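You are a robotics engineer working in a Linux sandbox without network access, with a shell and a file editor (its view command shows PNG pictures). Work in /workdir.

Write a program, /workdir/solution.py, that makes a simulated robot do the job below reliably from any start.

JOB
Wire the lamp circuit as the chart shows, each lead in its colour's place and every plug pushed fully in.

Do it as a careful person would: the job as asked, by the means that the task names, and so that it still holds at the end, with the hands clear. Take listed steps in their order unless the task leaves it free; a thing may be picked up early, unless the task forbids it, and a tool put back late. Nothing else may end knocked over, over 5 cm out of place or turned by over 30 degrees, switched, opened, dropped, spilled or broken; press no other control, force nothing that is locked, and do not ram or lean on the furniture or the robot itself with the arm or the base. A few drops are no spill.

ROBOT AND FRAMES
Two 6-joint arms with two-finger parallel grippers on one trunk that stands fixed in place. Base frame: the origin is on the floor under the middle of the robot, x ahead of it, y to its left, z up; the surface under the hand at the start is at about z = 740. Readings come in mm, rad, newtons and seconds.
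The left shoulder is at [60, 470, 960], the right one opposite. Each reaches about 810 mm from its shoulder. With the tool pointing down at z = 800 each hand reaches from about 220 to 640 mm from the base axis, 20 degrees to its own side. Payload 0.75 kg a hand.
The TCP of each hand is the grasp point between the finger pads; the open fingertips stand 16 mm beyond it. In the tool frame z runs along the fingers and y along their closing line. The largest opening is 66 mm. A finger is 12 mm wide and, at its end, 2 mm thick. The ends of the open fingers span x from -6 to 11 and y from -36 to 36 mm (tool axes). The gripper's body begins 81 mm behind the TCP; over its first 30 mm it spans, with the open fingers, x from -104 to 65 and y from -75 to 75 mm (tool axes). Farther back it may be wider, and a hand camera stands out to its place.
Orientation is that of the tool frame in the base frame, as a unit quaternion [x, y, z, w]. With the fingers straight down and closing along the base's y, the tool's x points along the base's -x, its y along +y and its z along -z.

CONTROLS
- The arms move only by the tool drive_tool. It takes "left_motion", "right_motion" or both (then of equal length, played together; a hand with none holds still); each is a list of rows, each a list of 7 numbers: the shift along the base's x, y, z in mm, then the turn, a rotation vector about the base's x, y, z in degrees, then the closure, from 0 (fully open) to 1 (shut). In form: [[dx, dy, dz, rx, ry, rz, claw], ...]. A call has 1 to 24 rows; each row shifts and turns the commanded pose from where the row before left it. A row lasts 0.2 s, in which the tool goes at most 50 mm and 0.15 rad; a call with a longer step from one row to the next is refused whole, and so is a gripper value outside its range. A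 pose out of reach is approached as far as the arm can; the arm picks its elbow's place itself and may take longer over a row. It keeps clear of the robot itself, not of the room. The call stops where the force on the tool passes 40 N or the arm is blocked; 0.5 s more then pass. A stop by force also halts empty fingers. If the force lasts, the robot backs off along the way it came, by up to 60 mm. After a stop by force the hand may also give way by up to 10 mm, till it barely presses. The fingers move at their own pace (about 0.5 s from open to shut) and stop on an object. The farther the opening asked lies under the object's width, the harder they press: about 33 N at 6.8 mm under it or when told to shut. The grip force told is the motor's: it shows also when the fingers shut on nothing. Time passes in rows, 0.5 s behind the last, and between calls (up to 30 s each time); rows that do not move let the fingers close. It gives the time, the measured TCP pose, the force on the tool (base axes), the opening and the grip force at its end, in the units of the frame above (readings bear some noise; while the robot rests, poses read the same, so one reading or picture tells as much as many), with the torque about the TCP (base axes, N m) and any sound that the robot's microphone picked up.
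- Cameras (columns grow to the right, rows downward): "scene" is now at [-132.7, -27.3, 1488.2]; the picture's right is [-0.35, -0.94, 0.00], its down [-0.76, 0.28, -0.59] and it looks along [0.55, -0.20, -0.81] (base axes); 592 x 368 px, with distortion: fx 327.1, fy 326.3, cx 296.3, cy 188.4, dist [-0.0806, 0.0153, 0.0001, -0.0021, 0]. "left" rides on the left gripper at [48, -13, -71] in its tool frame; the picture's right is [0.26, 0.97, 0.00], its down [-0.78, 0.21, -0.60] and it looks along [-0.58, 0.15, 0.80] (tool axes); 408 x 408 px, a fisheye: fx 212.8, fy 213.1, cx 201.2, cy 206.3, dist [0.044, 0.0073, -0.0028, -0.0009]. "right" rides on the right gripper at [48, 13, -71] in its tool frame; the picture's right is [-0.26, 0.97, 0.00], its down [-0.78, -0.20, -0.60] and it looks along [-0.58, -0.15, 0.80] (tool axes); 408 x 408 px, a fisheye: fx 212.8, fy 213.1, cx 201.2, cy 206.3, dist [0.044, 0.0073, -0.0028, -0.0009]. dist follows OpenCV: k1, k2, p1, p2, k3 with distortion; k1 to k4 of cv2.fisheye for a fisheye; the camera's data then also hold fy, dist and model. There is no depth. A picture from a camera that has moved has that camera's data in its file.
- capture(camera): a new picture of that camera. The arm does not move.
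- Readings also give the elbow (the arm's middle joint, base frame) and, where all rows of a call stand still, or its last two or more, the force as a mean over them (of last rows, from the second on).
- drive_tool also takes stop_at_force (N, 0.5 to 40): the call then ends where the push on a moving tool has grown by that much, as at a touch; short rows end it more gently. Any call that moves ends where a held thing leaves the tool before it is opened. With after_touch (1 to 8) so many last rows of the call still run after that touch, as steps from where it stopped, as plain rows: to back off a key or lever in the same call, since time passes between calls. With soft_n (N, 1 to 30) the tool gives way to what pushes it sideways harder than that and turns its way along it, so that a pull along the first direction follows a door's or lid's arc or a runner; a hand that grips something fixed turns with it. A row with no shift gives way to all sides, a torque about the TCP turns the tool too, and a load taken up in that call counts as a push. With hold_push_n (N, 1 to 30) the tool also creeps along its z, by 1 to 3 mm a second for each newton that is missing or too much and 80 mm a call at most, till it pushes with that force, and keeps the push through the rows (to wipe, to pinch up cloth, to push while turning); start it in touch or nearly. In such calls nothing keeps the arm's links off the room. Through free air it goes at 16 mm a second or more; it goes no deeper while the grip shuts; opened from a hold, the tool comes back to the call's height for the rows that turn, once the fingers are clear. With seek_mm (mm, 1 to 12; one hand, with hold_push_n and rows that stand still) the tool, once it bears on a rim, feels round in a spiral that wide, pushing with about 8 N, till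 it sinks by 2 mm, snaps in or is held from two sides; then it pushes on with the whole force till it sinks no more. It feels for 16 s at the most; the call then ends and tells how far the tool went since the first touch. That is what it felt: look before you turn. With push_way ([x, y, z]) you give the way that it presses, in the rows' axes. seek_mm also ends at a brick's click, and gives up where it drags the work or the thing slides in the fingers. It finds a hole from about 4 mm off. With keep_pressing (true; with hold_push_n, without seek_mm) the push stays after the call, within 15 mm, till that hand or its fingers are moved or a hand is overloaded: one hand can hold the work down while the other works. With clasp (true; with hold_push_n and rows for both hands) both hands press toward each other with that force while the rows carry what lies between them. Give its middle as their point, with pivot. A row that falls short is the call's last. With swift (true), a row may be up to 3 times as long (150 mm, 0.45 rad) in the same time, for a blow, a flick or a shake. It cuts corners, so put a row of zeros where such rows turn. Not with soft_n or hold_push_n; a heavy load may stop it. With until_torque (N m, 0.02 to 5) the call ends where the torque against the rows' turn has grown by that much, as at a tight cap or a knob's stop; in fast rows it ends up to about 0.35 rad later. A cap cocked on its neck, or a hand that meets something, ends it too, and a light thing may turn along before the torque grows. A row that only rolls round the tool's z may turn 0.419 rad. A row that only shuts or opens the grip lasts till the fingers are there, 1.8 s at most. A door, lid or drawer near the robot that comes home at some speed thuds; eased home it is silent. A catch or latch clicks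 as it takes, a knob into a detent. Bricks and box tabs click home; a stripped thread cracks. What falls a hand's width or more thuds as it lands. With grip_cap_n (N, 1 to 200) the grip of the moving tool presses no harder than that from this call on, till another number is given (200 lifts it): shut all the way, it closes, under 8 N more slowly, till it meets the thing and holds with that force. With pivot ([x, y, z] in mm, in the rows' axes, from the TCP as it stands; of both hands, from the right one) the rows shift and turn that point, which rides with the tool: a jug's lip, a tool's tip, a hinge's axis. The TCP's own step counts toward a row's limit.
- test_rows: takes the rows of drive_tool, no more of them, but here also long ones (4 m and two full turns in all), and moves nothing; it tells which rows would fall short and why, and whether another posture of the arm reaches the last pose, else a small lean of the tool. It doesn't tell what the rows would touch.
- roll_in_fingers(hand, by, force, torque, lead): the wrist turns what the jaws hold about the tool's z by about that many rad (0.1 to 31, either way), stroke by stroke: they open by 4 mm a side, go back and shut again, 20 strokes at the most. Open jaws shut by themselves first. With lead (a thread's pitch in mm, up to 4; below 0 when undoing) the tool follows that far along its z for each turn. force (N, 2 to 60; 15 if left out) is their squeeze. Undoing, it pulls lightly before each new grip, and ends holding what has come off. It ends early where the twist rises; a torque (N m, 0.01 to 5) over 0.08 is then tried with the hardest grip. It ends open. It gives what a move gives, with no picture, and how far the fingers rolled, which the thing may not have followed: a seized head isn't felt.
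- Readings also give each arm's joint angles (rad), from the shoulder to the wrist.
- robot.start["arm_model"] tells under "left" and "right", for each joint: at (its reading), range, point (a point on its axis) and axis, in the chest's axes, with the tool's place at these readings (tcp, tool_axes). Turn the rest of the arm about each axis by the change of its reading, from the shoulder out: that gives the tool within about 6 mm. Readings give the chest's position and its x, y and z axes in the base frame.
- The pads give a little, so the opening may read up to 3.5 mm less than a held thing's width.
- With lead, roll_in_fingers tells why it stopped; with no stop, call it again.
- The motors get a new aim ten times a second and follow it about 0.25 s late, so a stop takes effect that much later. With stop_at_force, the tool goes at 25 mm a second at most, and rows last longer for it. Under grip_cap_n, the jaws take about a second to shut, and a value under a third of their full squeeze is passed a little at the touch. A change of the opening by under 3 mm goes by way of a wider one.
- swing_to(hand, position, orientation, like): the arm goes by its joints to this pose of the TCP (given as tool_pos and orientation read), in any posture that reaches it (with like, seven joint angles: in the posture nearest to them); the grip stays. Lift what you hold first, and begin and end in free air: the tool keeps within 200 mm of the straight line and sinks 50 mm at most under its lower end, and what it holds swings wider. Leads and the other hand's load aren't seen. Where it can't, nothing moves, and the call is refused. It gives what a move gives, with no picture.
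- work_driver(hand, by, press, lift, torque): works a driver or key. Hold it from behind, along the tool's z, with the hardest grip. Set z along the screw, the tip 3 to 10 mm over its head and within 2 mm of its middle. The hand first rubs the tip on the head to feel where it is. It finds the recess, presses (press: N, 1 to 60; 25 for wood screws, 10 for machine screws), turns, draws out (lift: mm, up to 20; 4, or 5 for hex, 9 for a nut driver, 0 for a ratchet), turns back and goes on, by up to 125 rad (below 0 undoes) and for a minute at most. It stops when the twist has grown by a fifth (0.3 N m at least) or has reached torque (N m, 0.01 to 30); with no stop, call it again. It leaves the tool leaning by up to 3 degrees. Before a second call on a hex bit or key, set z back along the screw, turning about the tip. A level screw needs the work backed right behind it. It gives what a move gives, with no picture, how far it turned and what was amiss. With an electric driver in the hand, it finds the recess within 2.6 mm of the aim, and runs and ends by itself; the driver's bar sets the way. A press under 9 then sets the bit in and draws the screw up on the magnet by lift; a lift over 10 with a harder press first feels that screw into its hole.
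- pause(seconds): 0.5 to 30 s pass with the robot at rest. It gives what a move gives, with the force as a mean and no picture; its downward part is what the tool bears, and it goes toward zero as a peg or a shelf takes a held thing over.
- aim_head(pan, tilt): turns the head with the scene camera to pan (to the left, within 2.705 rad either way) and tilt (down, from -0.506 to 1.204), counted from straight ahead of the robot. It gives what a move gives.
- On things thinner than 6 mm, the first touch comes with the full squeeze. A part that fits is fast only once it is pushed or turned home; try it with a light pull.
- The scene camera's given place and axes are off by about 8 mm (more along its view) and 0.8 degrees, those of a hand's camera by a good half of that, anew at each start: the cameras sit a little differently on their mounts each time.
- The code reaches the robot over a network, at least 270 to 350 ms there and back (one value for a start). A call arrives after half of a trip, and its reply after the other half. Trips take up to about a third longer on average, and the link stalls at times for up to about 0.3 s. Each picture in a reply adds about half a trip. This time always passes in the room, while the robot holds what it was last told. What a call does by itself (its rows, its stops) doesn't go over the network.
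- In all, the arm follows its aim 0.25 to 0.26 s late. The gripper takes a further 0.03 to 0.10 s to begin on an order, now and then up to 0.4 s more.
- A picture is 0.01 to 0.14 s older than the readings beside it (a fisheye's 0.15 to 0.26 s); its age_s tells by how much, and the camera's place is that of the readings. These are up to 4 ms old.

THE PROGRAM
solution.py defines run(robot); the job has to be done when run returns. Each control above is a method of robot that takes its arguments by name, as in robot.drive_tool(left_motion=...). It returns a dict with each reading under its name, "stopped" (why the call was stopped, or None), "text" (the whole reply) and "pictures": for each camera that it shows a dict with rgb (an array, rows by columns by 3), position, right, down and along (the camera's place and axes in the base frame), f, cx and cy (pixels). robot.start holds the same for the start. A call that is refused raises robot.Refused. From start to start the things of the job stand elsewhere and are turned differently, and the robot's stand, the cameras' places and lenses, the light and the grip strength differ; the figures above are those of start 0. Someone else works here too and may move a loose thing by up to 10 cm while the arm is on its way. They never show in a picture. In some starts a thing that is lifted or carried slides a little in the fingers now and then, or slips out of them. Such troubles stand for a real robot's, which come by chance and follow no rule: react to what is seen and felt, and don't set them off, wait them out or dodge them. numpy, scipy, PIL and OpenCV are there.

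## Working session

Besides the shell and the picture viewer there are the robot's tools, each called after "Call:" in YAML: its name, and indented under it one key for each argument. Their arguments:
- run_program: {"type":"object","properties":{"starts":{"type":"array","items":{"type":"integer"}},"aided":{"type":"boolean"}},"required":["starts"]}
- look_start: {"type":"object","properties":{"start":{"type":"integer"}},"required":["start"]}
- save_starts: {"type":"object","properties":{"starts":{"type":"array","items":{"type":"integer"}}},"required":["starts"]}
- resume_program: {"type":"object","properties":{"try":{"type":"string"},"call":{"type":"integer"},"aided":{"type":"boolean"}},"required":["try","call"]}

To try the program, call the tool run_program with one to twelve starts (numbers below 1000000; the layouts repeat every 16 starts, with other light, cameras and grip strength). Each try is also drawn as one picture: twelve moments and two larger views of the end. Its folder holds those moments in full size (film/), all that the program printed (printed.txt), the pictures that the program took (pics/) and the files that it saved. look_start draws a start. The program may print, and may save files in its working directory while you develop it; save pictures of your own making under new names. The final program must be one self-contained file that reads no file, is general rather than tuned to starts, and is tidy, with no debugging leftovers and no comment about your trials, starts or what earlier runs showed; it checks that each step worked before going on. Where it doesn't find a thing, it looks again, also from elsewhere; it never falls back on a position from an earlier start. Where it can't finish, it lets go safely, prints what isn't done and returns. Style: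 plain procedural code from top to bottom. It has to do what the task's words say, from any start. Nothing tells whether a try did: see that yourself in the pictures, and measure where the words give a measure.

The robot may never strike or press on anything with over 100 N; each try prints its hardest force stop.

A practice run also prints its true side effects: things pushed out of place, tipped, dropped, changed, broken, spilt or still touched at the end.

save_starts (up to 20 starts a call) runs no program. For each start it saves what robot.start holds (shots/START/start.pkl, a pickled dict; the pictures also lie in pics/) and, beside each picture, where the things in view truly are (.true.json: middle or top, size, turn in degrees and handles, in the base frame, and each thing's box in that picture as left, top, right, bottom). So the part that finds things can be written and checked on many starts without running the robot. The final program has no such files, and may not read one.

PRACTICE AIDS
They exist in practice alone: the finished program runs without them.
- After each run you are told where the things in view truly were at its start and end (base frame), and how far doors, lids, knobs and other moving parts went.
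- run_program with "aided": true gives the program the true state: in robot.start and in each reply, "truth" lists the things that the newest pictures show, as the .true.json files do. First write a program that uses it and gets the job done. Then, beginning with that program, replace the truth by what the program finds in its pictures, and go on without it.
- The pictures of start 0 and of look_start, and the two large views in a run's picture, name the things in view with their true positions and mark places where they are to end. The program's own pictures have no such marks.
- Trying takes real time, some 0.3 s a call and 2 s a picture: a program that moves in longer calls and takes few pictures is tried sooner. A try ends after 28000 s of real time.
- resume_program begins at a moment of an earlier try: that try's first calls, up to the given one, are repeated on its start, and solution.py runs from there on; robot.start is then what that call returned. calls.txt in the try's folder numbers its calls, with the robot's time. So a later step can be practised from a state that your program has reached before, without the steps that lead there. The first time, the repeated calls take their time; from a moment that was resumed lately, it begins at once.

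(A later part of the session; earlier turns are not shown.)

View /workdir/runs/014_start6/film.png

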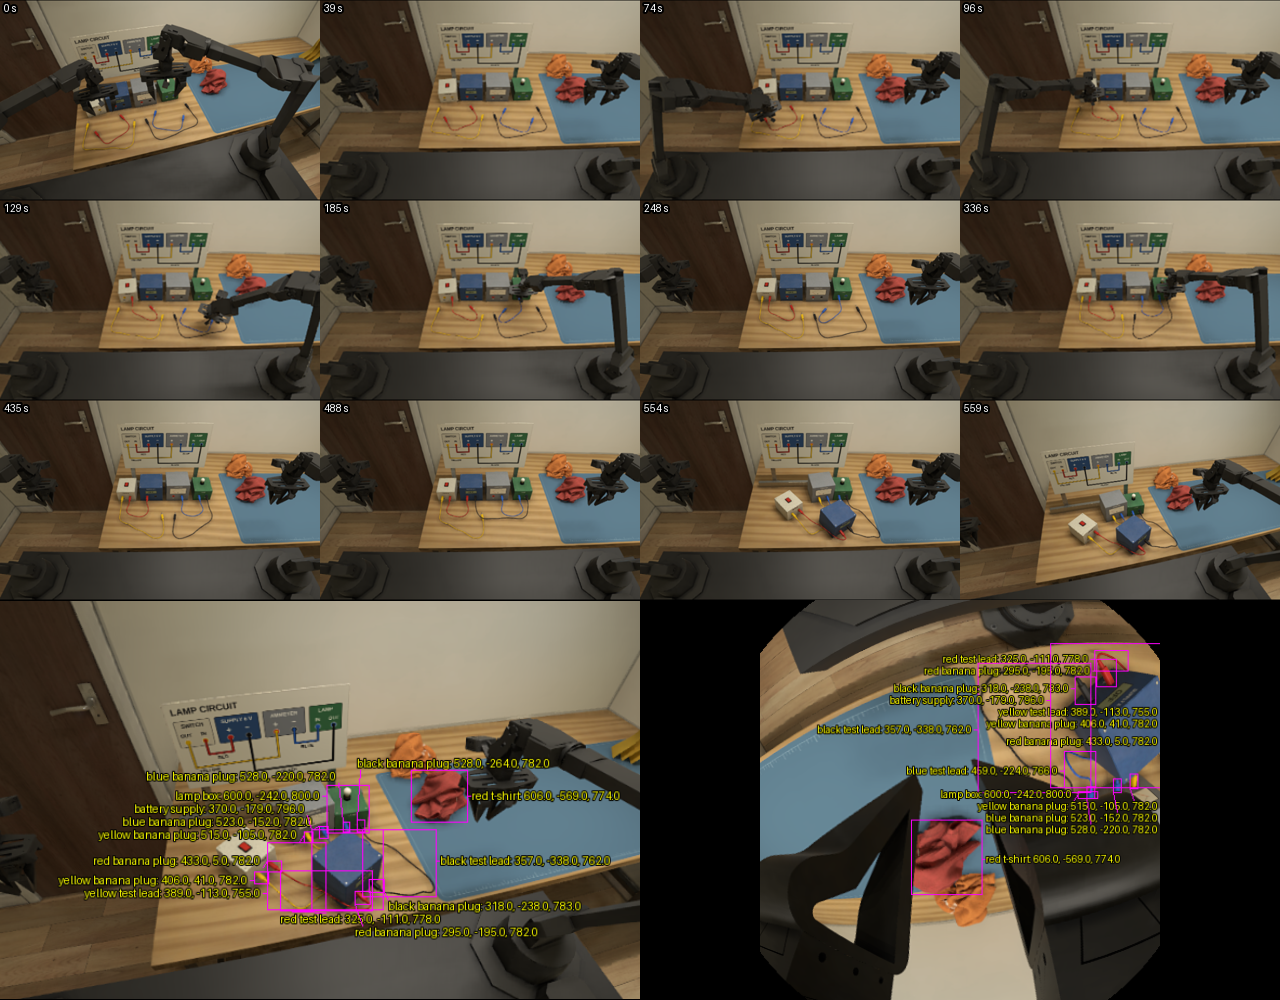

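```bash
cd /workdir; cat build.sh; ls; ls parts; wc -l parts/*; cat parts/a_core.py parts/a0_const.py
```

```text
#!/bin/bash
cd /workdir
cat parts/a_core.py parts/a0_const.py parts/b_see.py parts/c_ring.py parts/d_plug.py parts/e_plan.py parts/f_act.py $(ls parts/g_*.py 2>/dev/null) > tmp/all.py
grep -v '# DEV$' tmp/all.py > sol.py
cat tmp/all.py parts/dev.py > solution.py
python3 -m py_compile solution.py sol.py
__pycache__
an1.py
an10.py
an11.py
an12.py
an13.py
an14.py
an15.py
an16.py
an2.py
an3.py
an4.py
an5.py
an6.py
an7.py
an8.py
an9.py
box_moves.py
build.sh
devlib.py
exp_head.py
fing.py
fit0.py
lib0.py
mont.py
parts
pics
rep.py
runs
shots
sol.py
solution.py
start0
t1.py
tmp
a0_const.py
a_core.py
b_see.py
c_ring.py
d_plug.py
dev.py
e_plan.py
f_act.py
t_ctl.py
   32 parts/a0_const.py
  150 parts/a_core.py
  162 parts/b_see.py
  120 parts/c_ring.py
  126 parts/d_plug.py
   27 parts/dev.py
   71 parts/e_plan.py
  370 parts/f_act.py
   11 parts/t_ctl.py
 1069 total
from types import SimpleNamespace

import cv2
import numpy as np
from numpy.lib.stride_tricks import sliding_window_view
from scipy.ndimage import gaussian_filter1d
from scipy.optimize import least_squares
from scipy.spatial.transform import Rotation

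JOINTS = [0, 1, 3, 4, 5, 6]
FRICTION_BAND = np.array([3.0, 11.0, 6.0, 1.5, 1.5, 3.0]) / 1000
SAG = np.array([0.0, 10.0, -22.0, 0.0, 8.0, 0.0]) / 1000
ARM_SPREAD = np.r_[0.025, 0.025, 0.03, 0.04, 0.05, 0.04, [0.02] * 6, [3.0] * 3, [0.01] * 3, [1.0] * 3, [0.007] * 3]
STIFFNESS = np.array([80, 250, 250, 60, 175, 22]) * 1000.0
WORK_POSTURE = np.array([0.8, 0.4, 1.7, -0.2, 0.8, 1.0])


def turn(rotvec):
    return cv2.Rodrigues(np.asarray(rotvec, float))[0]


def pose(position=(0, 0, 0), axes=np.eye(3)):
    T = np.eye(4)
    T[:3, :3], T[:3, 3] = axes, position
    return T


def carry(T, points):
    return np.asarray(points, float) @ T[:3, :3].T + T[:3, 3]


def gap(A, B):
    """Shift and rotation vector that lead from pose B to pose A."""
    return np.r_[A[:3, 3] - B[:3, 3], Rotation.from_matrix(A[:3, :3] @ B[:3, :3].T).as_rotvec()]


def hand_axes(heading, tilt):
    """Fingers down, leaning by tilt towards the heading (both in degrees)."""
    return turn([0, 0, np.radians(heading)]) @ turn([0, np.radians(180 - tilt), 0])


def chain(arm, q):
    """Tool pose and Jacobian of the ideal arm."""
    T, axes, points = np.eye(4), [], []
    for axis, point, angle in zip(arm.axes, arm.points, q - arm.home):
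        axes.append(T[:3, :3] @ axis)
        points.append(carry(T, point))
        R = turn(axis * angle)
        T = T @ pose(point - R @ point, R)
    T = T @ arm.tool
    return T, np.vstack([np.cross(axes, T[:3, 3] - points).T, np.transpose(axes)])


def true_pose(arm, q, errors):
    """Tool pose of an arm with errors in its joints, its base and its flange."""
    T = chain(arm, q + errors[:6] + errors[6:12] * (q - WORK_POSTURE))[0]
    R, shoulder = turn(errors[15:18]), arm.points[1]
    return pose(shoulder - R @ shoulder + errors[12:15], R) @ T @ pose(errors[18:21], turn(errors[21:24]))


def joints_for(arm, goal, q, errors=np.zeros(24)):
    """Joint readings near q at which the tool is at the goal, or None."""
    for _ in range(30):
        miss = gap(goal, true_pose(arm, q, errors))
        if np.abs(miss[:3]).max() < 0.005 and np.abs(miss[3:]).max() < 2e-5:
            return q
        step = np.linalg.lstsq(chain(arm, q + errors[:6])[1], miss, rcond=None)[0]
        q = q + step * min(1, 0.4 / np.abs(step).max())
    return None


def read_arm(arm, reply):
    arm.read = pose(reply[arm.name + "_tool_pos"], Rotation.from_quat(reply[arm.name + "_orientation"]).as_matrix())
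    q = np.array(reply[arm.name + "_joint angles"])[JOINTS]
    T, jacobian = chain(arm, q)
    scale = np.array([1, 1, 1, 200, 200, 200])
    weighted = jacobian * scale[:, None]
    arm.q = q + np.linalg.solve(weighted.T @ weighted + np.eye(6), weighted.T @ (gap(arm.read, T) * scale))
    arm.width = reply[arm.name + "_gripper_width"]
    arm.force = np.array(reply[arm.name + "_wrist_force"])


def given_eye(camera):
    axes = np.transpose([camera["right"], camera["down"], camera["along"]])
    return pose(camera["position"], Rotation.from_matrix(axes).as_matrix())


def make_arm(start, name):
    model, chest = start["arm_model"][name], np.array(start["chest position"])
    axes = np.array(model["axis"])[JOINTS]
    arm = SimpleNamespace(
        name=name, side=1 if name == "left" else -1, closure=0.0,
        axes=axes / np.linalg.norm(axes, axis=1)[:, None], points=np.array(model["point"])[JOINTS] + chest,
        home=np.array(model["at"])[JOINTS], limits=np.array(model["range"])[JOINTS],
        tool=pose(chest + model["tcp"], Rotation.from_matrix(np.transpose(model["tool_axes"])).as_matrix()),
        errors=np.zeros(24), sag=SAG.copy(), held=None, parked=False)
    read_arm(arm, start)
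    arm.aim, arm.lag = arm.read, np.zeros(6)
    arm.mount = np.linalg.inv(arm.read) @ given_eye(start["pictures"][name])
    return arm


def tool(arm):
    return true_pose(arm, arm.q, arm.errors)


def drive(w, arm, aims, closure=None, step=35, rest=0):
    """Lead the commanded pose through the aims; tells whether the call ran to its end."""
    arm.closure = arm.closure if closure is None else closure
    rows = []
    for aim in aims:
        d = gap(aim, arm.aim)
        n = int(max(np.linalg.norm(d[:3]) / step, np.linalg.norm(d[3:]) / 0.12)) + 1
        rows += [np.r_[d[:3] / n, np.degrees(d[3:] / n), arm.closure].tolist()] * n
        arm.aim = aim
    rows += [[0, 0, 0, 0, 0, 0, arm.closure]] * rest
    for first in range(0, len(rows), 24):
        reply = w.robot.drive_tool(**{arm.name + "_motion": rows[first:first + 24]})
        read_arm(arm, reply)
        if reply["stopped"]:
            arm.aim = arm.read
            break
    aimed = joints_for(arm, arm.aim, arm.q)
    arm.lag = arm.sag.copy() if aimed is None else aimed - arm.q
    return not reply["stopped"]


def travel(w, arm, goals, **options):
    """Go through the goals, allowing for the joints' sag and friction."""
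    q, aims = arm.q, []
    for goal in goals:
        q, last = joints_for(arm, goal, q, arm.errors), q
        if q is None:
            return False
        way = np.clip((q - last) / 0.01, -1, 1)
        aims.append(chain(arm, q + arm.sag + way * FRICTION_BAND)[0])
    arm.parked = False
    done = drive(w, arm, aims, **options)
    if done:
        arm.sag = np.where(np.abs(way) > 0.5, arm.lag - way * FRICTION_BAND, arm.sag)
    return done


def shifted(T, shift):
    return pose(shift) @ T


def advance(w, arm, shift, **options):
    """A short step without a turn, for the last stretch of an approach."""
    return drive(w, arm, [shifted(arm.aim, arm.read[:3, :3] @ tool(arm)[:3, :3].T @ shift)], **options)

TABLE = 740.0
SOCKET_HEIGHT = 42.0
RED, BLACK, YELLOW, BLUE = (125, 25, 15), (22, 19, 15), (150, 110, 12), (30, 55, 105)
BOXES = [
    SimpleNamespace(name="switch", width=104, height=80, pitch=44, rings=(YELLOW, YELLOW), face=(130, 118, 90),
                    lid=(0.09, 0.26, 0.49)),
    SimpleNamespace(name="supply", width=130, height=110, pitch=48, rings=(RED, BLACK), face=(30, 42, 58),
                    lid=(-0.95, -0.5, 0.15)),
    SimpleNamespace(name="ammeter", width=130, height=125, pitch=48, rings=(RED, BLACK), face=(62, 57, 52),
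                    lid=(-0.14, 0.08, 0.44)),
    SimpleNamespace(name="lamp", width=104, height=80, pitch=44, rings=(BLUE, BLUE), face=(34, 58, 32),
                    lid=(-0.72, -0.13, -0.09))]
BOX_DEPTH = 120.0
RING_RADII = [2.2, 3.0, 7.7, 8.2]
SOCKETS = [(box, right) for box in range(4) for right in (0, 1)]
JOINT_DROOP = [0, -0.012, 0.02, 0, -0.03, 0]
LEADS = {"red": [(0, 1), (1, 0)], "blue": [(2, 1), (3, 0)], "yellow": [(0, 0), (2, 0)], "black": [(1, 1), (3, 1)]}
AGAINST_WOOD = {"red": (-0.7, 0.7, 0), "blue": (0.5, 0, -0.5), "yellow": (0, 0, 1.5), "pin": (1, 0, -1)}
# Pin, body, relief and cable as sections: place behind the tip, half width, radius of the corners.
PLUG = [[(0, 1.35, 1.35), (5.5, 1.8, 1.8), (16.5, 1.8, 1.8)],
        [(16.5, 5.1, 2.3), (17.1, 5.7, 2.9), (45.8, 5.7, 2.9), (46.4, 5.1, 2.3)],
        [(46.4, 4.9, 4.9), (59.3, 2.6, 2.6)], [(59.3, 2, 2), (66, 2, 2)]]
PIN = 16.5
HALO = {"red": 0.2, "blue": 0.3, "yellow": 1.1, "black": 0.35, "pin": -0.1}
LYING_SPREAD = np.array([4, 3, 1.5, 0.02, 0.03, 0.15])
HELD_SPREAD = np.array([2.5, 0.4, 2.0, 0.02, 0.06, 0.015])
OPENING = 26.0
# Ways to hold a plug: the hand's tilt, and how far the pin's tip stands ahead of the TCP.
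GRIPS = [(20, 36), (15, 38), (25, 35), (10, 42), (30, 35), (20, 40)]
UP = np.array([0.0, 0.0, 1.0])
DECK = (185, 840)
```

```bash
cd /workdir; cat parts/f_act.py
```

```text
def closure_for(width):
    return 1 - width / 66


def raised(T, z):
    return shifted(T, UP * max(0, z - T[2, 3]))


def cross_to(w, arm, goal, **options):
    """Go to a pose by a way that stays over the plugs and clear of the boxes."""
    here = tool(arm)
    for z in (825, 860, 900):
        ends = raised(here, z), raised(goal, z)
        d = gap(ends[1], ends[0])
        way = [pose(ends[0][:3, 3] + d[:3] * t, turn(d[3:] * t) @ ends[0][:3, :3]) for t in np.linspace(0, 1, 5)]
        if min(clearance(w, T, 66) for T in way[1:-1]) > 20:
            break
    return travel(w, arm, way + [goal], **options)


def park(w, arm):
    if not arm.parked:
        arm.parked = cross_to(w, arm, pose([300, 450 * arm.side, 1000], hand_axes(0, 0)))


def take_turn(w, arm):
    for other in w.arms:
        if other is not arm:
            park(w, other)


def look(w, arm):
    """A picture of a hand's camera, which also corrects the estimate; with its place and its free part."""
    camera = snap(w, arm.name)
    mask = free_view(camera, arm.mount, arm.width)
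    free = mask.copy()
    if arm.held is not None:
        for sections in PLUG:
            cover(free, camera, arm.mount, carry(arm.held, solid(sections)[::2]))
        free = cv2.erode(free, np.ones((5, 5), np.uint8))
    seen = sight_sockets(w, arm, camera, free, [socket for socket in SOCKETS if socket not in w.seated])
    eye = tool(arm) @ arm.mount
    note('look', arm=arm.name, eye=eye, mount=arm.mount, tool=tool(arm), state=w.state.copy(), seen=seen, held=arm.held, width=arm.width)  # DEV
    return SimpleNamespace(camera=camera, eye=eye, mask=mask, seen=seen)


def bare_table(w, camera, eye, mask):
    """The mask without the boxes and the plugs that are in them."""
    mask = mask.copy()
    for box in range(4):
        cover(mask, camera, eye, carry(box_pose(w, box), box_corners(box, 5)))
    for socket in w.seated:
        cover(mask, camera, eye, carry(socket_pose(w.state, socket), solid([(0, 9, 4), (45, 9, 4)])[::2]))
    return mask


def view_point(w, arm, point, distance, wishes, width):
    """Bring a point into view between the fingers, at the first (heading, tilt) that suits the arm."""
    ray = np.array([0, 0, 16]) - arm.mount[:3, 3]
    spot = arm.mount[:3, 3] + ray * distance / np.linalg.norm(ray)
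    goals = [pose(point, hand_axes(*wish)) @ pose(-spot) for wish in wishes]
    costs = [rank + strain(w, arm, goal, width) + 1000 * (clearance(w, goal, width) < 25) for rank, goal in enumerate(goals)]
    if min(costs) > 100:
        return None
    cross_to(w, arm, goals[np.argmin(costs)], closure=closure_for(width), rest=1)
    return look(w, arm)


def overview(w):
    """A picture of the table from the head, with the arms out of the way, and the boxes' middles in it."""
    for arm in w.arms:
        park(w, arm)
    for pan, tilt in ((0, 0.85), (0.2, 0.95), (-0.2, 0.75)):
        w.robot.aim_head(pan=pan, tilt=tilt)
        camera = snap(w, "scene")
        middles = find_boxes(camera)
        if middles is not None:
            return camera, middles
    return None


def learn_mount(w, arm):
    for x, y in ((310, 170), (300, 60), (320, 280)):
        cross_to(w, arm, pose([x, y * arm.side, 810], hand_axes(0, 0)), closure=0, rest=1)
        views = [(snap(w, arm.name), arm.width)]
        drive(w, arm, [], closure=closure_for(OPENING), rest=3)
        mount = fit_mount(arm.mount, views + [(snap(w, arm.name), arm.width)])
        if mount is not None:
            arm.mount = mount
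            return True
    return False


def learn_arm(w, arm):
    """Look at the sockets from several postures, till the arm's errors are known."""
    inward = -arm.side
    red, outer, across = ((1, 0), (0, 0), (2, 0)) if arm.side > 0 else ((2, 0), (3, 1), (1, 1))
    for distance in (230, 200, 260):
        wishes = [(inward * heading, tilt) for heading, tilt in ((0, 25), (20, 25), (0, 10), (35, 30))]
        view = view_point(w, arm, socket_pose(w.state, red)[:3, 3], distance, wishes, 66)
        if view and red in view.seen:
            break
    else:
        return False
    for socket, distance, heading, tilt in ((red, 160, 25, 15), (outer, 220, -20, 10), (outer, 160, 10, 28), (across, 200, 20, 30)):
        wishes = [(inward * heading, tilt), (inward * heading, 15), (inward * 15, 20), (inward * 35, 30)]
        view_point(w, arm, socket_pose(w.state, socket)[:3, 3], distance, wishes, 66)
    return True


def middle(plug):
    return carry(plug, [-30, 0, 0])


def level(plug):
    return lying(*middle(plug)[:2], np.arctan2(plug[1, 0], plug[0, 0]))


def nearest_plug(w, view, colour, expected):
    plugs = find_plugs(view.camera, view.eye, bare_table(w, view.camera, view.eye, view.mask), colour)
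    return min(plugs, key=lambda plug: np.linalg.norm(middle(plug) - middle(expected)), default=None)


def hover_over(w, arm, plug, grip):
    goal = shifted(level(plug) @ grip, level(plug)[:3, :3] @ [-22, 0, 45])
    if np.linalg.norm(gap(goal, tool(arm))[:3]) < 50:
        travel(w, arm, [shifted(goal, [-15, 0, 10]), goal], closure=closure_for(OPENING), rest=1)
    else:
        cross_to(w, arm, goal, closure=closure_for(OPENING), rest=1)


def pick(w, arm, colour, plug, grip):
    """From over a plug, go down looking at it and shut the fingers; tells whether the hand holds it."""
    for back, up in ((14, 28), (7, 15), (0, 0)):
        goal = shifted(level(plug) @ grip, level(plug)[:3, :3] @ [-back, 0, up])
        advance(w, arm, goal[:3, 3] - tool(arm)[:3, 3] - UP * 2 * (up == 0), step=12)
        note('down', e=np.linalg.inv(level(plug))[:3, :3] @ gap(tool(arm), goal)[:3], rot=gap(tool(arm), goal)[3:], f=arm.force)  # DEV
        if up < 20:
            view = look(w, arm)
            plug, share = fit_plug(view.camera, view.eye, view.mask, colour, level(plug), LYING_SPREAD)
            note('fit', plug=plug, share=share, colour=colour)  # DEV
            if share < 0.35:
                return False
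    arm.held = centred(np.linalg.inv(tool(arm)) @ plug)
    drive(w, arm, [], closure=1, rest=4)
    note('shut', width=arm.width, held=arm.held)  # DEV
    return holds(arm)


def holds(arm):
    return 9 < arm.width < 13


def centred(held):
    """A plug's pose in the tool frame once the fingers have shut on it."""
    pitch = np.arctan2(held[2, 0], -held[0, 0])
    return pose(middle(held) * [1, 0, 1], turn([0, np.pi + pitch, 0])) @ pose([30, 0, 0])


def tip(arm):
    return (tool(arm) @ arm.held)[:3, 3]


def mouth_pose(w, arm, socket, roll):
    """Tool pose with the pin at the socket's mouth, and the line of sight to it then."""
    frame = socket_pose(w.state, socket)
    goal = frame @ roll @ np.linalg.inv(arm.held)
    sight = goal[:3, :3] @ (arm.held[:3, 3] - arm.mount[:3, 3])
    return goal, sight / (sight @ frame[:3, 0])


def on_approach(sight, before):
    """Shift from the mouth to the way in, so far before it: in line of sight at last, and lower before that."""
    shift = -sight * before
    shift[2] = min(shift[2], 2 + 0.15 * before, 9) if before > 0 else shift[2]
    return shift


def stage(w, arm, colour, socket, roll):
    """Bring the plug before its socket and see how it sits in the fingers; tells whether that is known."""
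    goal, sight = mouth_pose(w, arm, socket, roll)
    goal = shifted(goal, on_approach(sight, 70) + UP * 8)
    if np.linalg.norm(gap(goal, tool(arm))[:3]) < 90 and tool(arm)[2, 3] > 780:
        travel(w, arm, [goal], rest=1)
    else:
        cross_to(w, arm, goal, rest=1)
    if not holds(arm):
        return False
    view = look(w, arm)
    held, share = fit_plug(view.camera, arm.mount, view.mask, colour, centred(arm.held), HELD_SPREAD)
    note('held', held=held, before=arm.held, share=share, colour=colour)  # DEV
    arm.held = held
    return share > 0.35


def run_up(w, arm, socket, roll, aside):
    """Lead the pin to the mouth in ever shorter steps; gives how far left and up of the estimate it arrived."""
    target = tip(arm)
    for before, gain in ((50, 1), (34, 1), (22, 1), (13, 0.8), (7, 0.5), (3, 0.5), (-2, 0.4)):
        frame, sight = socket_pose(w.state, socket), mouth_pose(w, arm, socket, roll)[1]
        target, last = carry(frame, np.r_[0, aside]) + on_approach(sight, before), target
        advance(w, arm, target - last + gain * (last - tip(arm)), step=10)
        note('run', before=before, e=tip(arm) - target, f=arm.force, rot=gap(tool(arm), mouth_pose(w, arm, socket, roll)[0])[3:])  # DEV
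        if not holds(arm):
            return None
        if before in (22, 13, 7):
            look(w, arm)
    look(w, arm)  # DEV
    off = tip(arm) - frame[:3, 3]
    return ((off - sight * (off @ frame[:3, 0])) @ frame[:3, :3])[1:]


def push_home(w, arm, socket):
    """Push the lined-up plug along its axis, letting the socket guide it; tells whether the pin went in."""
    frame, free, rest = socket_pose(w.state, socket), arm.lag.copy(), arm.force
    start, axis, felt, went_in = tool(arm), frame[:3, 0], 0.0, False
    depth = (tip(arm) - frame[:3, 3]) @ axis
    for step in range(14):
        moved = tool(arm)[:3, 3] - start[:3, 3]
        q = joints_for(arm, shifted(start, 0.7 * moved + axis * (0.3 * moved @ axis + 4)), arm.q, arm.errors)
        if q is None:
            break
        force = axis * min(felt + (3 if went_in else 0.5), 21)
        wrench = np.r_[force, np.cross(start[:3, :3] @ arm.held[:3, 3], force)]
        done = drive(w, arm, [chain(arm, q + free + chain(arm, q)[1].T @ wrench / STIFFNESS)[0]], step=6)
        gained = (tip(arm) - frame[:3, 3]) @ axis - depth
        depth, felt = depth + gained, max(0, (rest - arm.force) @ axis)
        went_in = went_in or depth > 7
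        note('push', depth=depth, felt=felt, side=tool(arm)[:3, 3] - start[:3, 3], f=arm.force - rest)  # DEV
        if not (done and holds(arm)) or (felt > 21 and gained < 1.5 if went_in else felt > 7.5):
            break
    if went_in:
        look(w, arm)  # DEV
    drive(w, arm, [chain(arm, arm.q + free)[0]], step=12)
    return went_in


def likeliest_aside(misses):
    """Where beside the estimate the hole most likely is, after misses at these places."""
    span = np.arange(-40, 41) / 10
    places = np.stack(np.meshgrid(span, span), -1)
    belief = (1 + (places ** 2).sum(2) / 2) ** -2.5
    for miss in misses:
        belief *= 1 - 0.9 * np.exp(-((places - miss) ** 2).sum(2) ** 2)
    return places.reshape(-1, 2)[cv2.GaussianBlur(belief, (0, 0), 7).argmax()]


def insert(w, arm, colour, socket):
    """Put the held plug into a socket; tells whether it went in."""
    misses = []
    for _ in range(8):
        cost, roll = best_roll(w, arm, socket, np.linalg.inv(arm.held))
        if cost > 100 or not stage(w, arm, colour, socket, roll):
            return False
        arrived = run_up(w, arm, socket, roll, likeliest_aside(misses))
        if arrived is None:
            return False
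        went_in = push_home(w, arm, socket)
        note('poke', at=arrived, went_in=went_in)  # DEV
        for box in range(4):
            loosen_box(w, box, *((6, 0.05) if box == socket[0] and went_in else (0.5, 0.004)))
        if went_in:
            return True
        misses.append(arrived)
        drive(w, arm, [shifted(arm.aim, -socket_pose(w.state, socket)[:3, 0] * 30)])
    return False


def let_go(w, arm):
    drive(w, arm, [], closure=closure_for(OPENING), rest=3)
    arm.held = None
    travel(w, arm, [shifted(tool(arm), [-15, 0, 45])], rest=1)


def put_down(w, arm, place):
    if holds(arm):
        goal = place @ np.linalg.inv(arm.held)
        cross_to(w, arm, shifted(goal, [-10, 0, 30]))
        for up in (12, -2):
            advance(w, arm, goal[:3, 3] + UP * up - tool(arm)[:3, 3], step=10)
    let_go(w, arm)


def loose_plugs(w, camera, middles):
    """Roughly where the plugs that are still loose lie in an overview, as (colour, pose, socket)."""
    boxes = w.state[48:].reshape(4, 3)
    eye = shifted(given_eye(camera), np.r_[np.median(boxes[:, :2] - middles, 0), 0])
    mask = bare_table(w, camera, eye, np.ones(camera["image"].shape[:2], np.float32))
    area = (235, boxes[:, 0].mean()), (boxes[3, 1] - 220, boxes[0, 1] + 150)
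    jobs = []
    for colour, sockets in LEADS.items():
        sockets = [socket for socket in sockets if socket not in w.seated]
        spots = spot_plugs(camera, eye, mask, colour, *area) if sockets else []
        spots.sort(key=lambda spot: 0.4 * count_near(w.refuted, spot[0]) - spot[1] - 0.3 * (spot[0][0, 0] > 0.5))
        plugs = sorted([plug for plug, score in spots[:len(sockets)]], key=lambda plug: -plug[1, 3])
        if len(plugs) < len(sockets):
            sockets.sort(key=lambda socket: sum(abs(socket_pose(w.state, socket)[1, 3] - plug[1, 3]) for plug in plugs))
        jobs += [(colour, plug, socket) for plug, socket in zip(plugs, sockets)]
    return jobs


def count_near(plugs, plug):
    return sum(np.linalg.norm(middle(other) - middle(plug)) < 25 for other in plugs)


def hindrance(w, job, jobs):
    """How much this plug's cable, once it hangs from its socket, would be in the way of the other loose plugs."""
    colour, plug, socket = job
    mouth = socket_pose(w.state, socket)[:3, 3]
    bend = np.sign(sum(socket_pose(w.state, other)[1, 3] - mouth[1] for other in LEADS[colour]))
    cable = mouth + np.array([[-back, bend * (back / 150) ** 3 * 25, 0] for back in range(40, 200, 10)])
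    distances = [np.linalg.norm((cable - middle(other[1]))[:, :2], axis=1).min() for other in jobs if other[0] != colour]
    return sum(ramp(distance, 50, 15) for distance in distances)


def wire_end(w, colour, plug, socket):
    cost, arm, grip = plan_grip(w, plug, socket)
    note('plan', colour=colour, socket=socket, arm=arm.name, grip=grip, cost=cost, plug=plug)  # DEV
    if cost > 100:
        return "no plan"
    for _ in range(4):
        take_turn(w, arm)
        hover_over(w, arm, plug, grip)
        plug, expected = nearest_plug(w, look(w, arm), colour, plug), plug
        note('hover', plug=plug)  # DEV
        if plug is None:
            w.refuted.append(expected)
            return "not found"
        off = gap(level(plug) @ pose([-30, 0, 0]), level(expected) @ pose([-30, 0, 0]))
        if np.linalg.norm(off[:2]) < 14 and abs(off[5]) < 0.1 and strain(w, arm, level(plug) @ grip) < 100:
            break
        cost, arm, grip = plan_grip(w, level(plug), socket)
        if cost > 100:
            return "no plan"
    else:
        return "restless"
    if not pick(w, arm, colour, plug, grip):
        let_go(w, arm)
        return "no grip"
    if not insert(w, arm, colour, socket):
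        put_down(w, arm, level(plug))
        return "missed"
    w.seated[socket] = colour
    let_go(w, arm)
    look(w, arm)
    return "in"


def run(robot):
    w = SimpleNamespace(robot=robot, arms=[make_arm(robot.start, name) for name in ("left", "right")], seated={}, refuted=[])
    for arm in w.arms:
        arm.parked = travel(w, arm, [pose([300, 450 * arm.side, 1000], hand_axes(0, 0))])
    start_estimate(w, overview(w)[1])
    for arm in w.arms[::-1]:
        take_turn(w, arm)
        if not (learn_mount(w, arm) and learn_arm(w, arm)):
            print("Not done: the %s hand could not be calibrated." % arm.name)
            return
    tries = dict.fromkeys(SOCKETS, 0)
    for _ in range(13):
        jobs = loose_plugs(w, *overview(w))
        if not jobs:
            break
        job = min(jobs, key=lambda job: hindrance(w, job, jobs) + 0.4 * tries[job[2]])
        tries[job[2]] += 1
        result = wire_end(w, *job)
        note('result', result=result)  # DEV
        print(job[0][:3], result, end="; ")
```

```bash
cd /workdir; sed -i 's/^    if went_in:$/    if went_in:  # DEV/' parts/f_act.py; ./build.sh; cat parts/b_see.py parts/c_ring.py
```

```text
def project(camera, points):
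    """Pixels of points given in the camera's axes."""
    x, y, z = np.moveaxis(points, -1, 0)
    k = camera["dist"]
    if camera["model"] == "fisheye":
        r = np.hypot(x, y) + 1e-9
        t = np.arctan2(r, z)
        s = t * np.polyval([k[3], k[2], k[1], k[0], 1], t * t) / r
        u, v = x * s, y * s
    else:
        a, b = x / z, y / z
        r2 = a * a + b * b
        s = np.polyval([k[4], k[1], k[0], 1], r2)
        u = a * s + 2 * k[2] * a * b + k[3] * (r2 + 2 * a * a)
        v = b * s + k[2] * (r2 + 2 * b * b) + 2 * k[3] * a * b
    return np.stack([camera["f"] * u + camera["cx"], camera["fy"] * v + camera["cy"]], -1)


def pixels(camera, eye, points):
    return project(camera, (points - eye[:3, 3]) @ eye[:3, :3])


def sample(image, uv):
    uv = uv.astype(np.float32)
    return cv2.remap(image, uv[..., 0], uv[..., 1], cv2.INTER_LINEAR)


def snap(w, name):
    camera = dict(w.robot.capture(camera=name)["pictures"][name])
    camera["image"] = camera["rgb"].astype(np.float32)
    camera["log"] = np.log(camera["image"] + 10)
    return camera


def table_grid(xs, ys, z):
    x, y = np.meshgrid(xs, ys, indexing="ij")
    return np.stack([x, y, np.full(x.shape, z)], -1)


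def find_boxes(camera):
    """Middles of the boxes, from the colours of their lids in a scene picture; None if one is missing."""
    eye = given_eye(camera)
    table = sample(camera["log"], pixels(camera, eye, table_grid(np.arange(280, 420, 5), np.arange(-200, 200, 5), TABLE)))
    wood = np.median(table, (0, 1))
    middles = []
    for box in BOXES:
        grid = table_grid(np.arange(300, 780, 2), np.arange(-600, 600, 2), TABLE + box.height)
        d = sample(camera["log"], pixels(camera, eye, grid)) - wood - np.float32(box.lid)
        light = d.mean(2, keepdims=True)
        like = np.exp(-((d - light) ** 2).sum(2) / 0.1 ** 2 - (light[..., 0] / 0.22) ** 2)
        across = box.width // 2 | 1
        inner, outer = cv2.blur(like, (across, 61)), cv2.blur(like, (across + 16, 77))
        score = 2 * inner - outer * (across + 16) * 77 / (across * 61)
        best = np.unravel_index(score.argmax(), score.shape)
        if score[best] < 0.3:
            return None
        middles.append(grid[best][:2])
    return np.array(middles)


def finger_point(width, side, depth, front, outer):
    """A point on one of a finger's long edges, so far behind its end, in the tool frame."""
    x = -(2.1 + 0.354 * depth) if front else 7.5 + 0.197 * depth
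    y = 1.59 + 0.435 * depth if outer else min(0.09 + 0.092 * depth, 4.0)
    return np.array([x, side * (width / 2 + y), 16 - depth])


def finger_outline(width, mount):
    """Points on the fingers' outline, its direction there, and points inside it."""
    points, ways, insides = [], [], []
    for side in (1, -1):
        edges = [((2, False, True), (22, False, True), 14)]
        if side * mount[1, 3] < width / 2:
            edges += [((2, True, False), (32, True, False), 14), ((0, True, False), (0, False, False), 5)]
        else:
            edges += [((2, False, False), (22, False, False), 14)]
        for a, b, n in edges:
            a, b = finger_point(width, side, *a), finger_point(width, side, *b)
            points += list(np.linspace(a, b, n))
            ways += [(b - a) / np.linalg.norm(b - a)] * n
            insides += [[1.8, side * (width / 2 + 2.5), 6]] * n
    return np.array(points), np.array(ways), np.array(insides)


def outline_pixels(camera, eye, outline):
    """Pixels of an outline and its outward normals there."""
    points, ways, insides = outline
    uv = pixels(camera, eye, points)
    normals = (pixels(camera, eye, points + ways) - uv)[:, ::-1] * [-1, 1]
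    normals /= np.linalg.norm(normals, axis=1)[:, None]
    return uv, normals * np.sign(((uv - pixels(camera, eye, insides)) * normals).sum(1))[:, None]


def trace_edges(image, uv, normals, reach, least):
    """The steepest rise of the image along each normal, and whether it is a clear one."""
    along = np.arange(-reach - 2, reach + 2.01, 0.25)
    profile = sample(image, uv[:, None] + along[None, :, None] * normals[:, None])
    slope = gaussian_filter1d(profile, 3, axis=1, order=1) * 4
    i, j = np.arange(len(uv)), slope[:, 8:-8].argmax(1) + 8
    a, b, c = slope[i, j - 1], slope[i, j], slope[i, j + 1]
    clear = (b >= a) & (b >= c) & (b > least)
    shift = along[j] + 0.125 * (a - c) / np.minimum(a - 2 * b + c, -1e-6)
    return uv + normals * (shift * clear)[:, None], clear


def robust(e):
    return np.sign(e) * np.sqrt(np.log1p(e * e))


def fit_mount(nominal, views):
    """The hand camera's true place on the tool, from the fingers in (picture, opening) views; None if unsure."""
    def mount(v):
        return pose(nominal[:3, 3] + v[:3], turn(v[3:]) @ nominal[:3, :3])

    span = np.arange(-12, 12.1, 0.8)
    shifts = np.stack(np.meshgrid(span, span, np.arange(-16, 16.1, 2)), -1).reshape(-1, 3) @ nominal[:3, :3].T
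    camera, width = views[0]
    outline = finger_outline(width, nominal)
    normals = outline_pixels(camera, nominal, outline)[1]
    smooth = cv2.GaussianBlur(camera["log"].mean(2), (0, 0), 1.5)
    slopes = np.dstack([cv2.Sobel(smooth, -1, 1, 0), cv2.Sobel(smooth, -1, 0, 1)]) / 8
    rise = (sample(slopes, pixels(camera, nominal, outline[0] - shifts[:, None])) * normals).sum(2)
    v = np.r_[shifts[np.minimum(rise, 0.15).mean(1).argmax()], 0, 0, 0]
    for reach in (4, 3, 2):
        found = []
        for camera, width in views:
            outline = finger_outline(width, mount(v))
            uv, normals = outline_pixels(camera, mount(v), outline)
            edge, clear = trace_edges(camera["image"].mean(2), uv, normals, reach, 6)
            found.append((camera, outline[0][clear], edge[clear], normals[clear], clear.mean()))

        def misfit(v):
            return np.concatenate([((pixels(c, mount(v), p) - e) * n).sum(1) for c, p, e, n, _ in found])

        v = least_squares(lambda v: np.r_[robust(misfit(v) / 0.5), v[:3] / 6, v[3:] / 0.006], v, x_scale="jac").x
    sure = min(f[4] for f in found) > 0.6 and np.median(np.abs(misfit(v))) < 0.4
    return mount(v) if sure else None


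def cover(mask, camera, eye, corners):
    """Blank what a convex body with these corners hides."""
    corners = np.asarray(corners, float)
    lines = corners[:, None, None] + np.linspace(0, 1, 7)[:, None] * (corners[None] - corners[:, None])[:, :, None]
    for line in pixels(camera, eye, lines):
        hull = cv2.convexHull(np.round(line.reshape(-1, 2) * 8).astype(np.int32))
        cv2.fillConvexPoly(mask, hull, 0, shift=3)


def free_view(camera, mount, width):
    """1 where the hand camera sees past the gripper."""
    rows, columns = camera["image"].shape[:2]
    mask = np.zeros((rows, columns), np.uint8)
    cv2.circle(mask, (int(camera["cx"]), int(camera["cy"])), 232, 1, -1)
    for side in (1, -1):
        for depths, bulge in (((0, 45), 0), ((45, 70), 45), ((70, 95), 60)):
            corners = [finger_point(width, side, d, front, outer) + np.array([0, side, 0]) * bulge * outer * (d > 45)
                       for d in depths for front in (True, False) for outer in (True, False)]
            cover(mask, camera, mount, corners)
    mask[rows - 25:] = 0
    return cv2.erode(mask, np.ones((5, 5), np.uint8), borderValue=0).astype(np.float32)


def socket_pose(state, socket):
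    """Frame of socket (box, 0 for left or 1 for right): at its mouth, x into the box."""
    box, right = socket
    x, y, yaw = state[48 + 3 * box:51 + 3 * box]
    R = turn([0, 0, yaw])
    return pose(R @ [-BOX_DEPTH / 2, (0.5 - right) * BOXES[box].pitch, SOCKET_HEIGHT] + [x, y, TABLE], R)


def start_estimate(w, middles):
    """One Kalman state for both arms' errors and the boxes' places."""
    w.state = np.r_[np.zeros(48), np.c_[middles, np.zeros(4)].ravel()]
    w.spread = np.diag(np.r_[ARM_SPREAD, ARM_SPREAD, [5, 5, 0.06] * 4] ** 2)
    w.spread[48:, 48:] += np.kron(np.ones((4, 4)), np.diag([20.0, 14.0, 0.0]) ** 2)
    for first, arm in zip((0, 24), w.arms):
        arm.part = slice(first, first + 24)
        arm.errors = w.state[arm.part]
        arm.errors[:6] = JOINT_DROOP
        arm.seen_at = arm.q


def loosen_box(w, box, shift, yaw):
    part = slice(48 + 3 * box, 51 + 3 * box)
    w.spread[part, part] += np.diag([shift, shift, yaw]) ** 2


def ring_template(face, colour, scale, blur):
    n = 2 * int(10.5 * scale) + 1
    span = (np.arange(4 * n) - (4 * n - 1) / 2) / 4 / scale
    zone = np.searchsorted(RING_RADII, np.hypot(*np.meshgrid(span, span)))
    fine = np.float32([(30, 22, 15), (85, 75, 60), colour, (125, 115, 95), face])[zone]
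    return cv2.GaussianBlur(cv2.resize(fine, (n, n), interpolation=cv2.INTER_AREA), (0, 0), blur * scale)


def masked_match(image, weight, template):
    """Normalised correlation over the weighted pixels, and the share of the template that they cover."""
    def slide(a, b):
        return cv2.matchTemplate(np.ascontiguousarray(a, np.float32), np.ascontiguousarray(b, np.float32), cv2.TM_CCORR)

    span = np.linspace(-1, 1, len(template))
    disc = np.float32(np.hypot(*np.meshgrid(span, span)) <= 1.05)
    count = slide(weight, disc) + 1e-3
    both, first, second = 0, 0, 0
    for a, b in zip(np.moveaxis(image - image.mean((0, 1)), 2, 0), np.moveaxis(template - template.mean((0, 1)), 2, 0)):
        sum_a, sum_b = slide(weight * a, disc), slide(weight, disc * b)
        both += slide(weight * a, disc * b) - sum_a * sum_b / count
        first += slide(weight * a * a, disc) - sum_a ** 2 / count
        second += slide(weight, disc * b * b) - sum_b ** 2 / count
    return both / np.sqrt(np.maximum(first * second, 1e4)), count / disc.sum()


def find_ring(camera, eye, mask, frame, socket, reach):
    """Pixel of a socket's ring within reach (mm) of the frame, with the match's quality; None if not there."""
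    box = BOXES[socket[0]]
    scale, least = (1.5, 0.9) if reach > 12 else (3, 0.3 if reach < 5 else 0.6)
    span = np.arange(-int((12 + reach) * scale), int((12 + reach) * scale) + 1) / scale
    y, z = np.meshgrid(span, span)
    uv = pixels(camera, eye, carry(frame, np.stack([0 * y, y, z], -1)))
    patch, weight = sample(camera["image"], uv), sample(mask, uv)
    blur = 0.9 * np.linalg.norm(frame[:3, 3] - eye[:3, 3]) / camera["f"]
    best = None
    for size in (0.8, 0.9, 1, 1.1, 1.22) if reach > 12 else (1,):
        template = ring_template(box.face, box.rings[socket[1]], scale * size, blur)
        score, share = masked_match(patch, weight, template)
        i, j = np.unravel_index(np.where(share > least, score, -1)[1:-1, 1:-1].argmax(), np.subtract(score.shape, 2))
        around = score[i:i + 3, j:j + 3]
        if around[1, 1] < around.max() or share[i + 1, j + 1] <= least or around[1, 1] < (best[1] if best else 0.75):
            continue
        slope = np.array([around[1, 2] - around[1, 0], around[2, 1] - around[0, 1]]) / 2
        twist = (around[2, 2] + around[0, 0] - around[0, 2] - around[2, 0]) / 4
        bend = np.array([[around[1] @ [1, -2, 1], twist], [twist, around[:, 1] @ [1, -2, 1]]])
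        spot = span[np.array([j, i]) + 1 + len(template) // 2] - np.clip(np.linalg.solve(bend, slope), -1, 1) / scale
        best = pixels(camera, eye, carry(frame, np.r_[0, spot])), around[1, 1], share[i + 1, j + 1]
    return best


def sight_model(w, arm, camera, socket):
    """Where the estimate puts a socket in the picture, and how that changes with the state."""
    def predict(state):
        return pixels(camera, true_pose(arm, arm.q, state[arm.part]) @ arm.mount, socket_pose(state, socket)[:3, 3])

    uv, slopes = predict(w.state), np.zeros((2, len(w.state)))
    for i in np.r_[arm.part, 48 + 3 * socket[0]:51 + 3 * socket[0]]:
        slopes[:, i] = (predict(w.state + 1e-4 * (np.arange(len(w.state)) == i)) - uv) / 1e-4
    return uv, slopes


def sight_sockets(w, arm, camera, mask, sockets):
    """Correct the estimate by the rings in a hand's picture; gives the sockets that were seen."""
    joints = np.arange(arm.part.start, arm.part.start + 6)
    w.spread[joints, joints] += (0.0004 + 0.004 * np.minimum(np.abs(arm.q - arm.seen_at), 0.3)) ** 2
    arm.seen_at = arm.q
    seen = []
    for socket in sorted(sockets, key=lambda s: BOXES[s[0]].rings[s[1]] != RED):
        eye, frame = tool(arm) @ arm.mount, socket_pose(w.state, socket)
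        ray = frame[:3, 3] - eye[:3, 3]
        distance = np.linalg.norm(ray)
        if distance > 300 or ray @ frame[:3, 0] < 0.55 * distance or ray @ eye[:3, 2] < 0.5 * distance:
            continue
        uv, slopes = sight_model(w, arm, camera, socket)
        doubt = slopes @ w.spread @ slopes.T
        reach = 2 + 3.5 * np.sqrt(np.linalg.eigvalsh(doubt)[1]) * distance / camera["f"]
        box = BOXES[socket[0]]
        if reach > 30 and box.rings[socket[1]] != RED:
            continue
        ring = find_ring(camera, eye, mask, frame, socket, min(reach, 75))
        if ring is None:
            continue
        noise = np.eye(2) * ((0.2 + 1.5 * max(0, 0.92 - ring[1])) / ring[2] + 0.01 * reach) ** 2
        if (ring[0] - uv) @ np.linalg.solve(doubt + noise + np.eye(2) * 0.25, ring[0] - uv) > 20:
            continue
        before = w.state.copy()
        for _ in range(3 if reach > 8 else 1):
            uv, slopes = sight_model(w, arm, camera, socket)
            gain = w.spread @ slopes.T @ np.linalg.inv(slopes @ w.spread @ slopes.T + noise)
            w.state[:] = before + gain @ (ring[0] - uv + slopes @ (w.state - before))
        w.spread -= gain @ slopes @ w.spread
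        seen.append(socket)
    return seen
```

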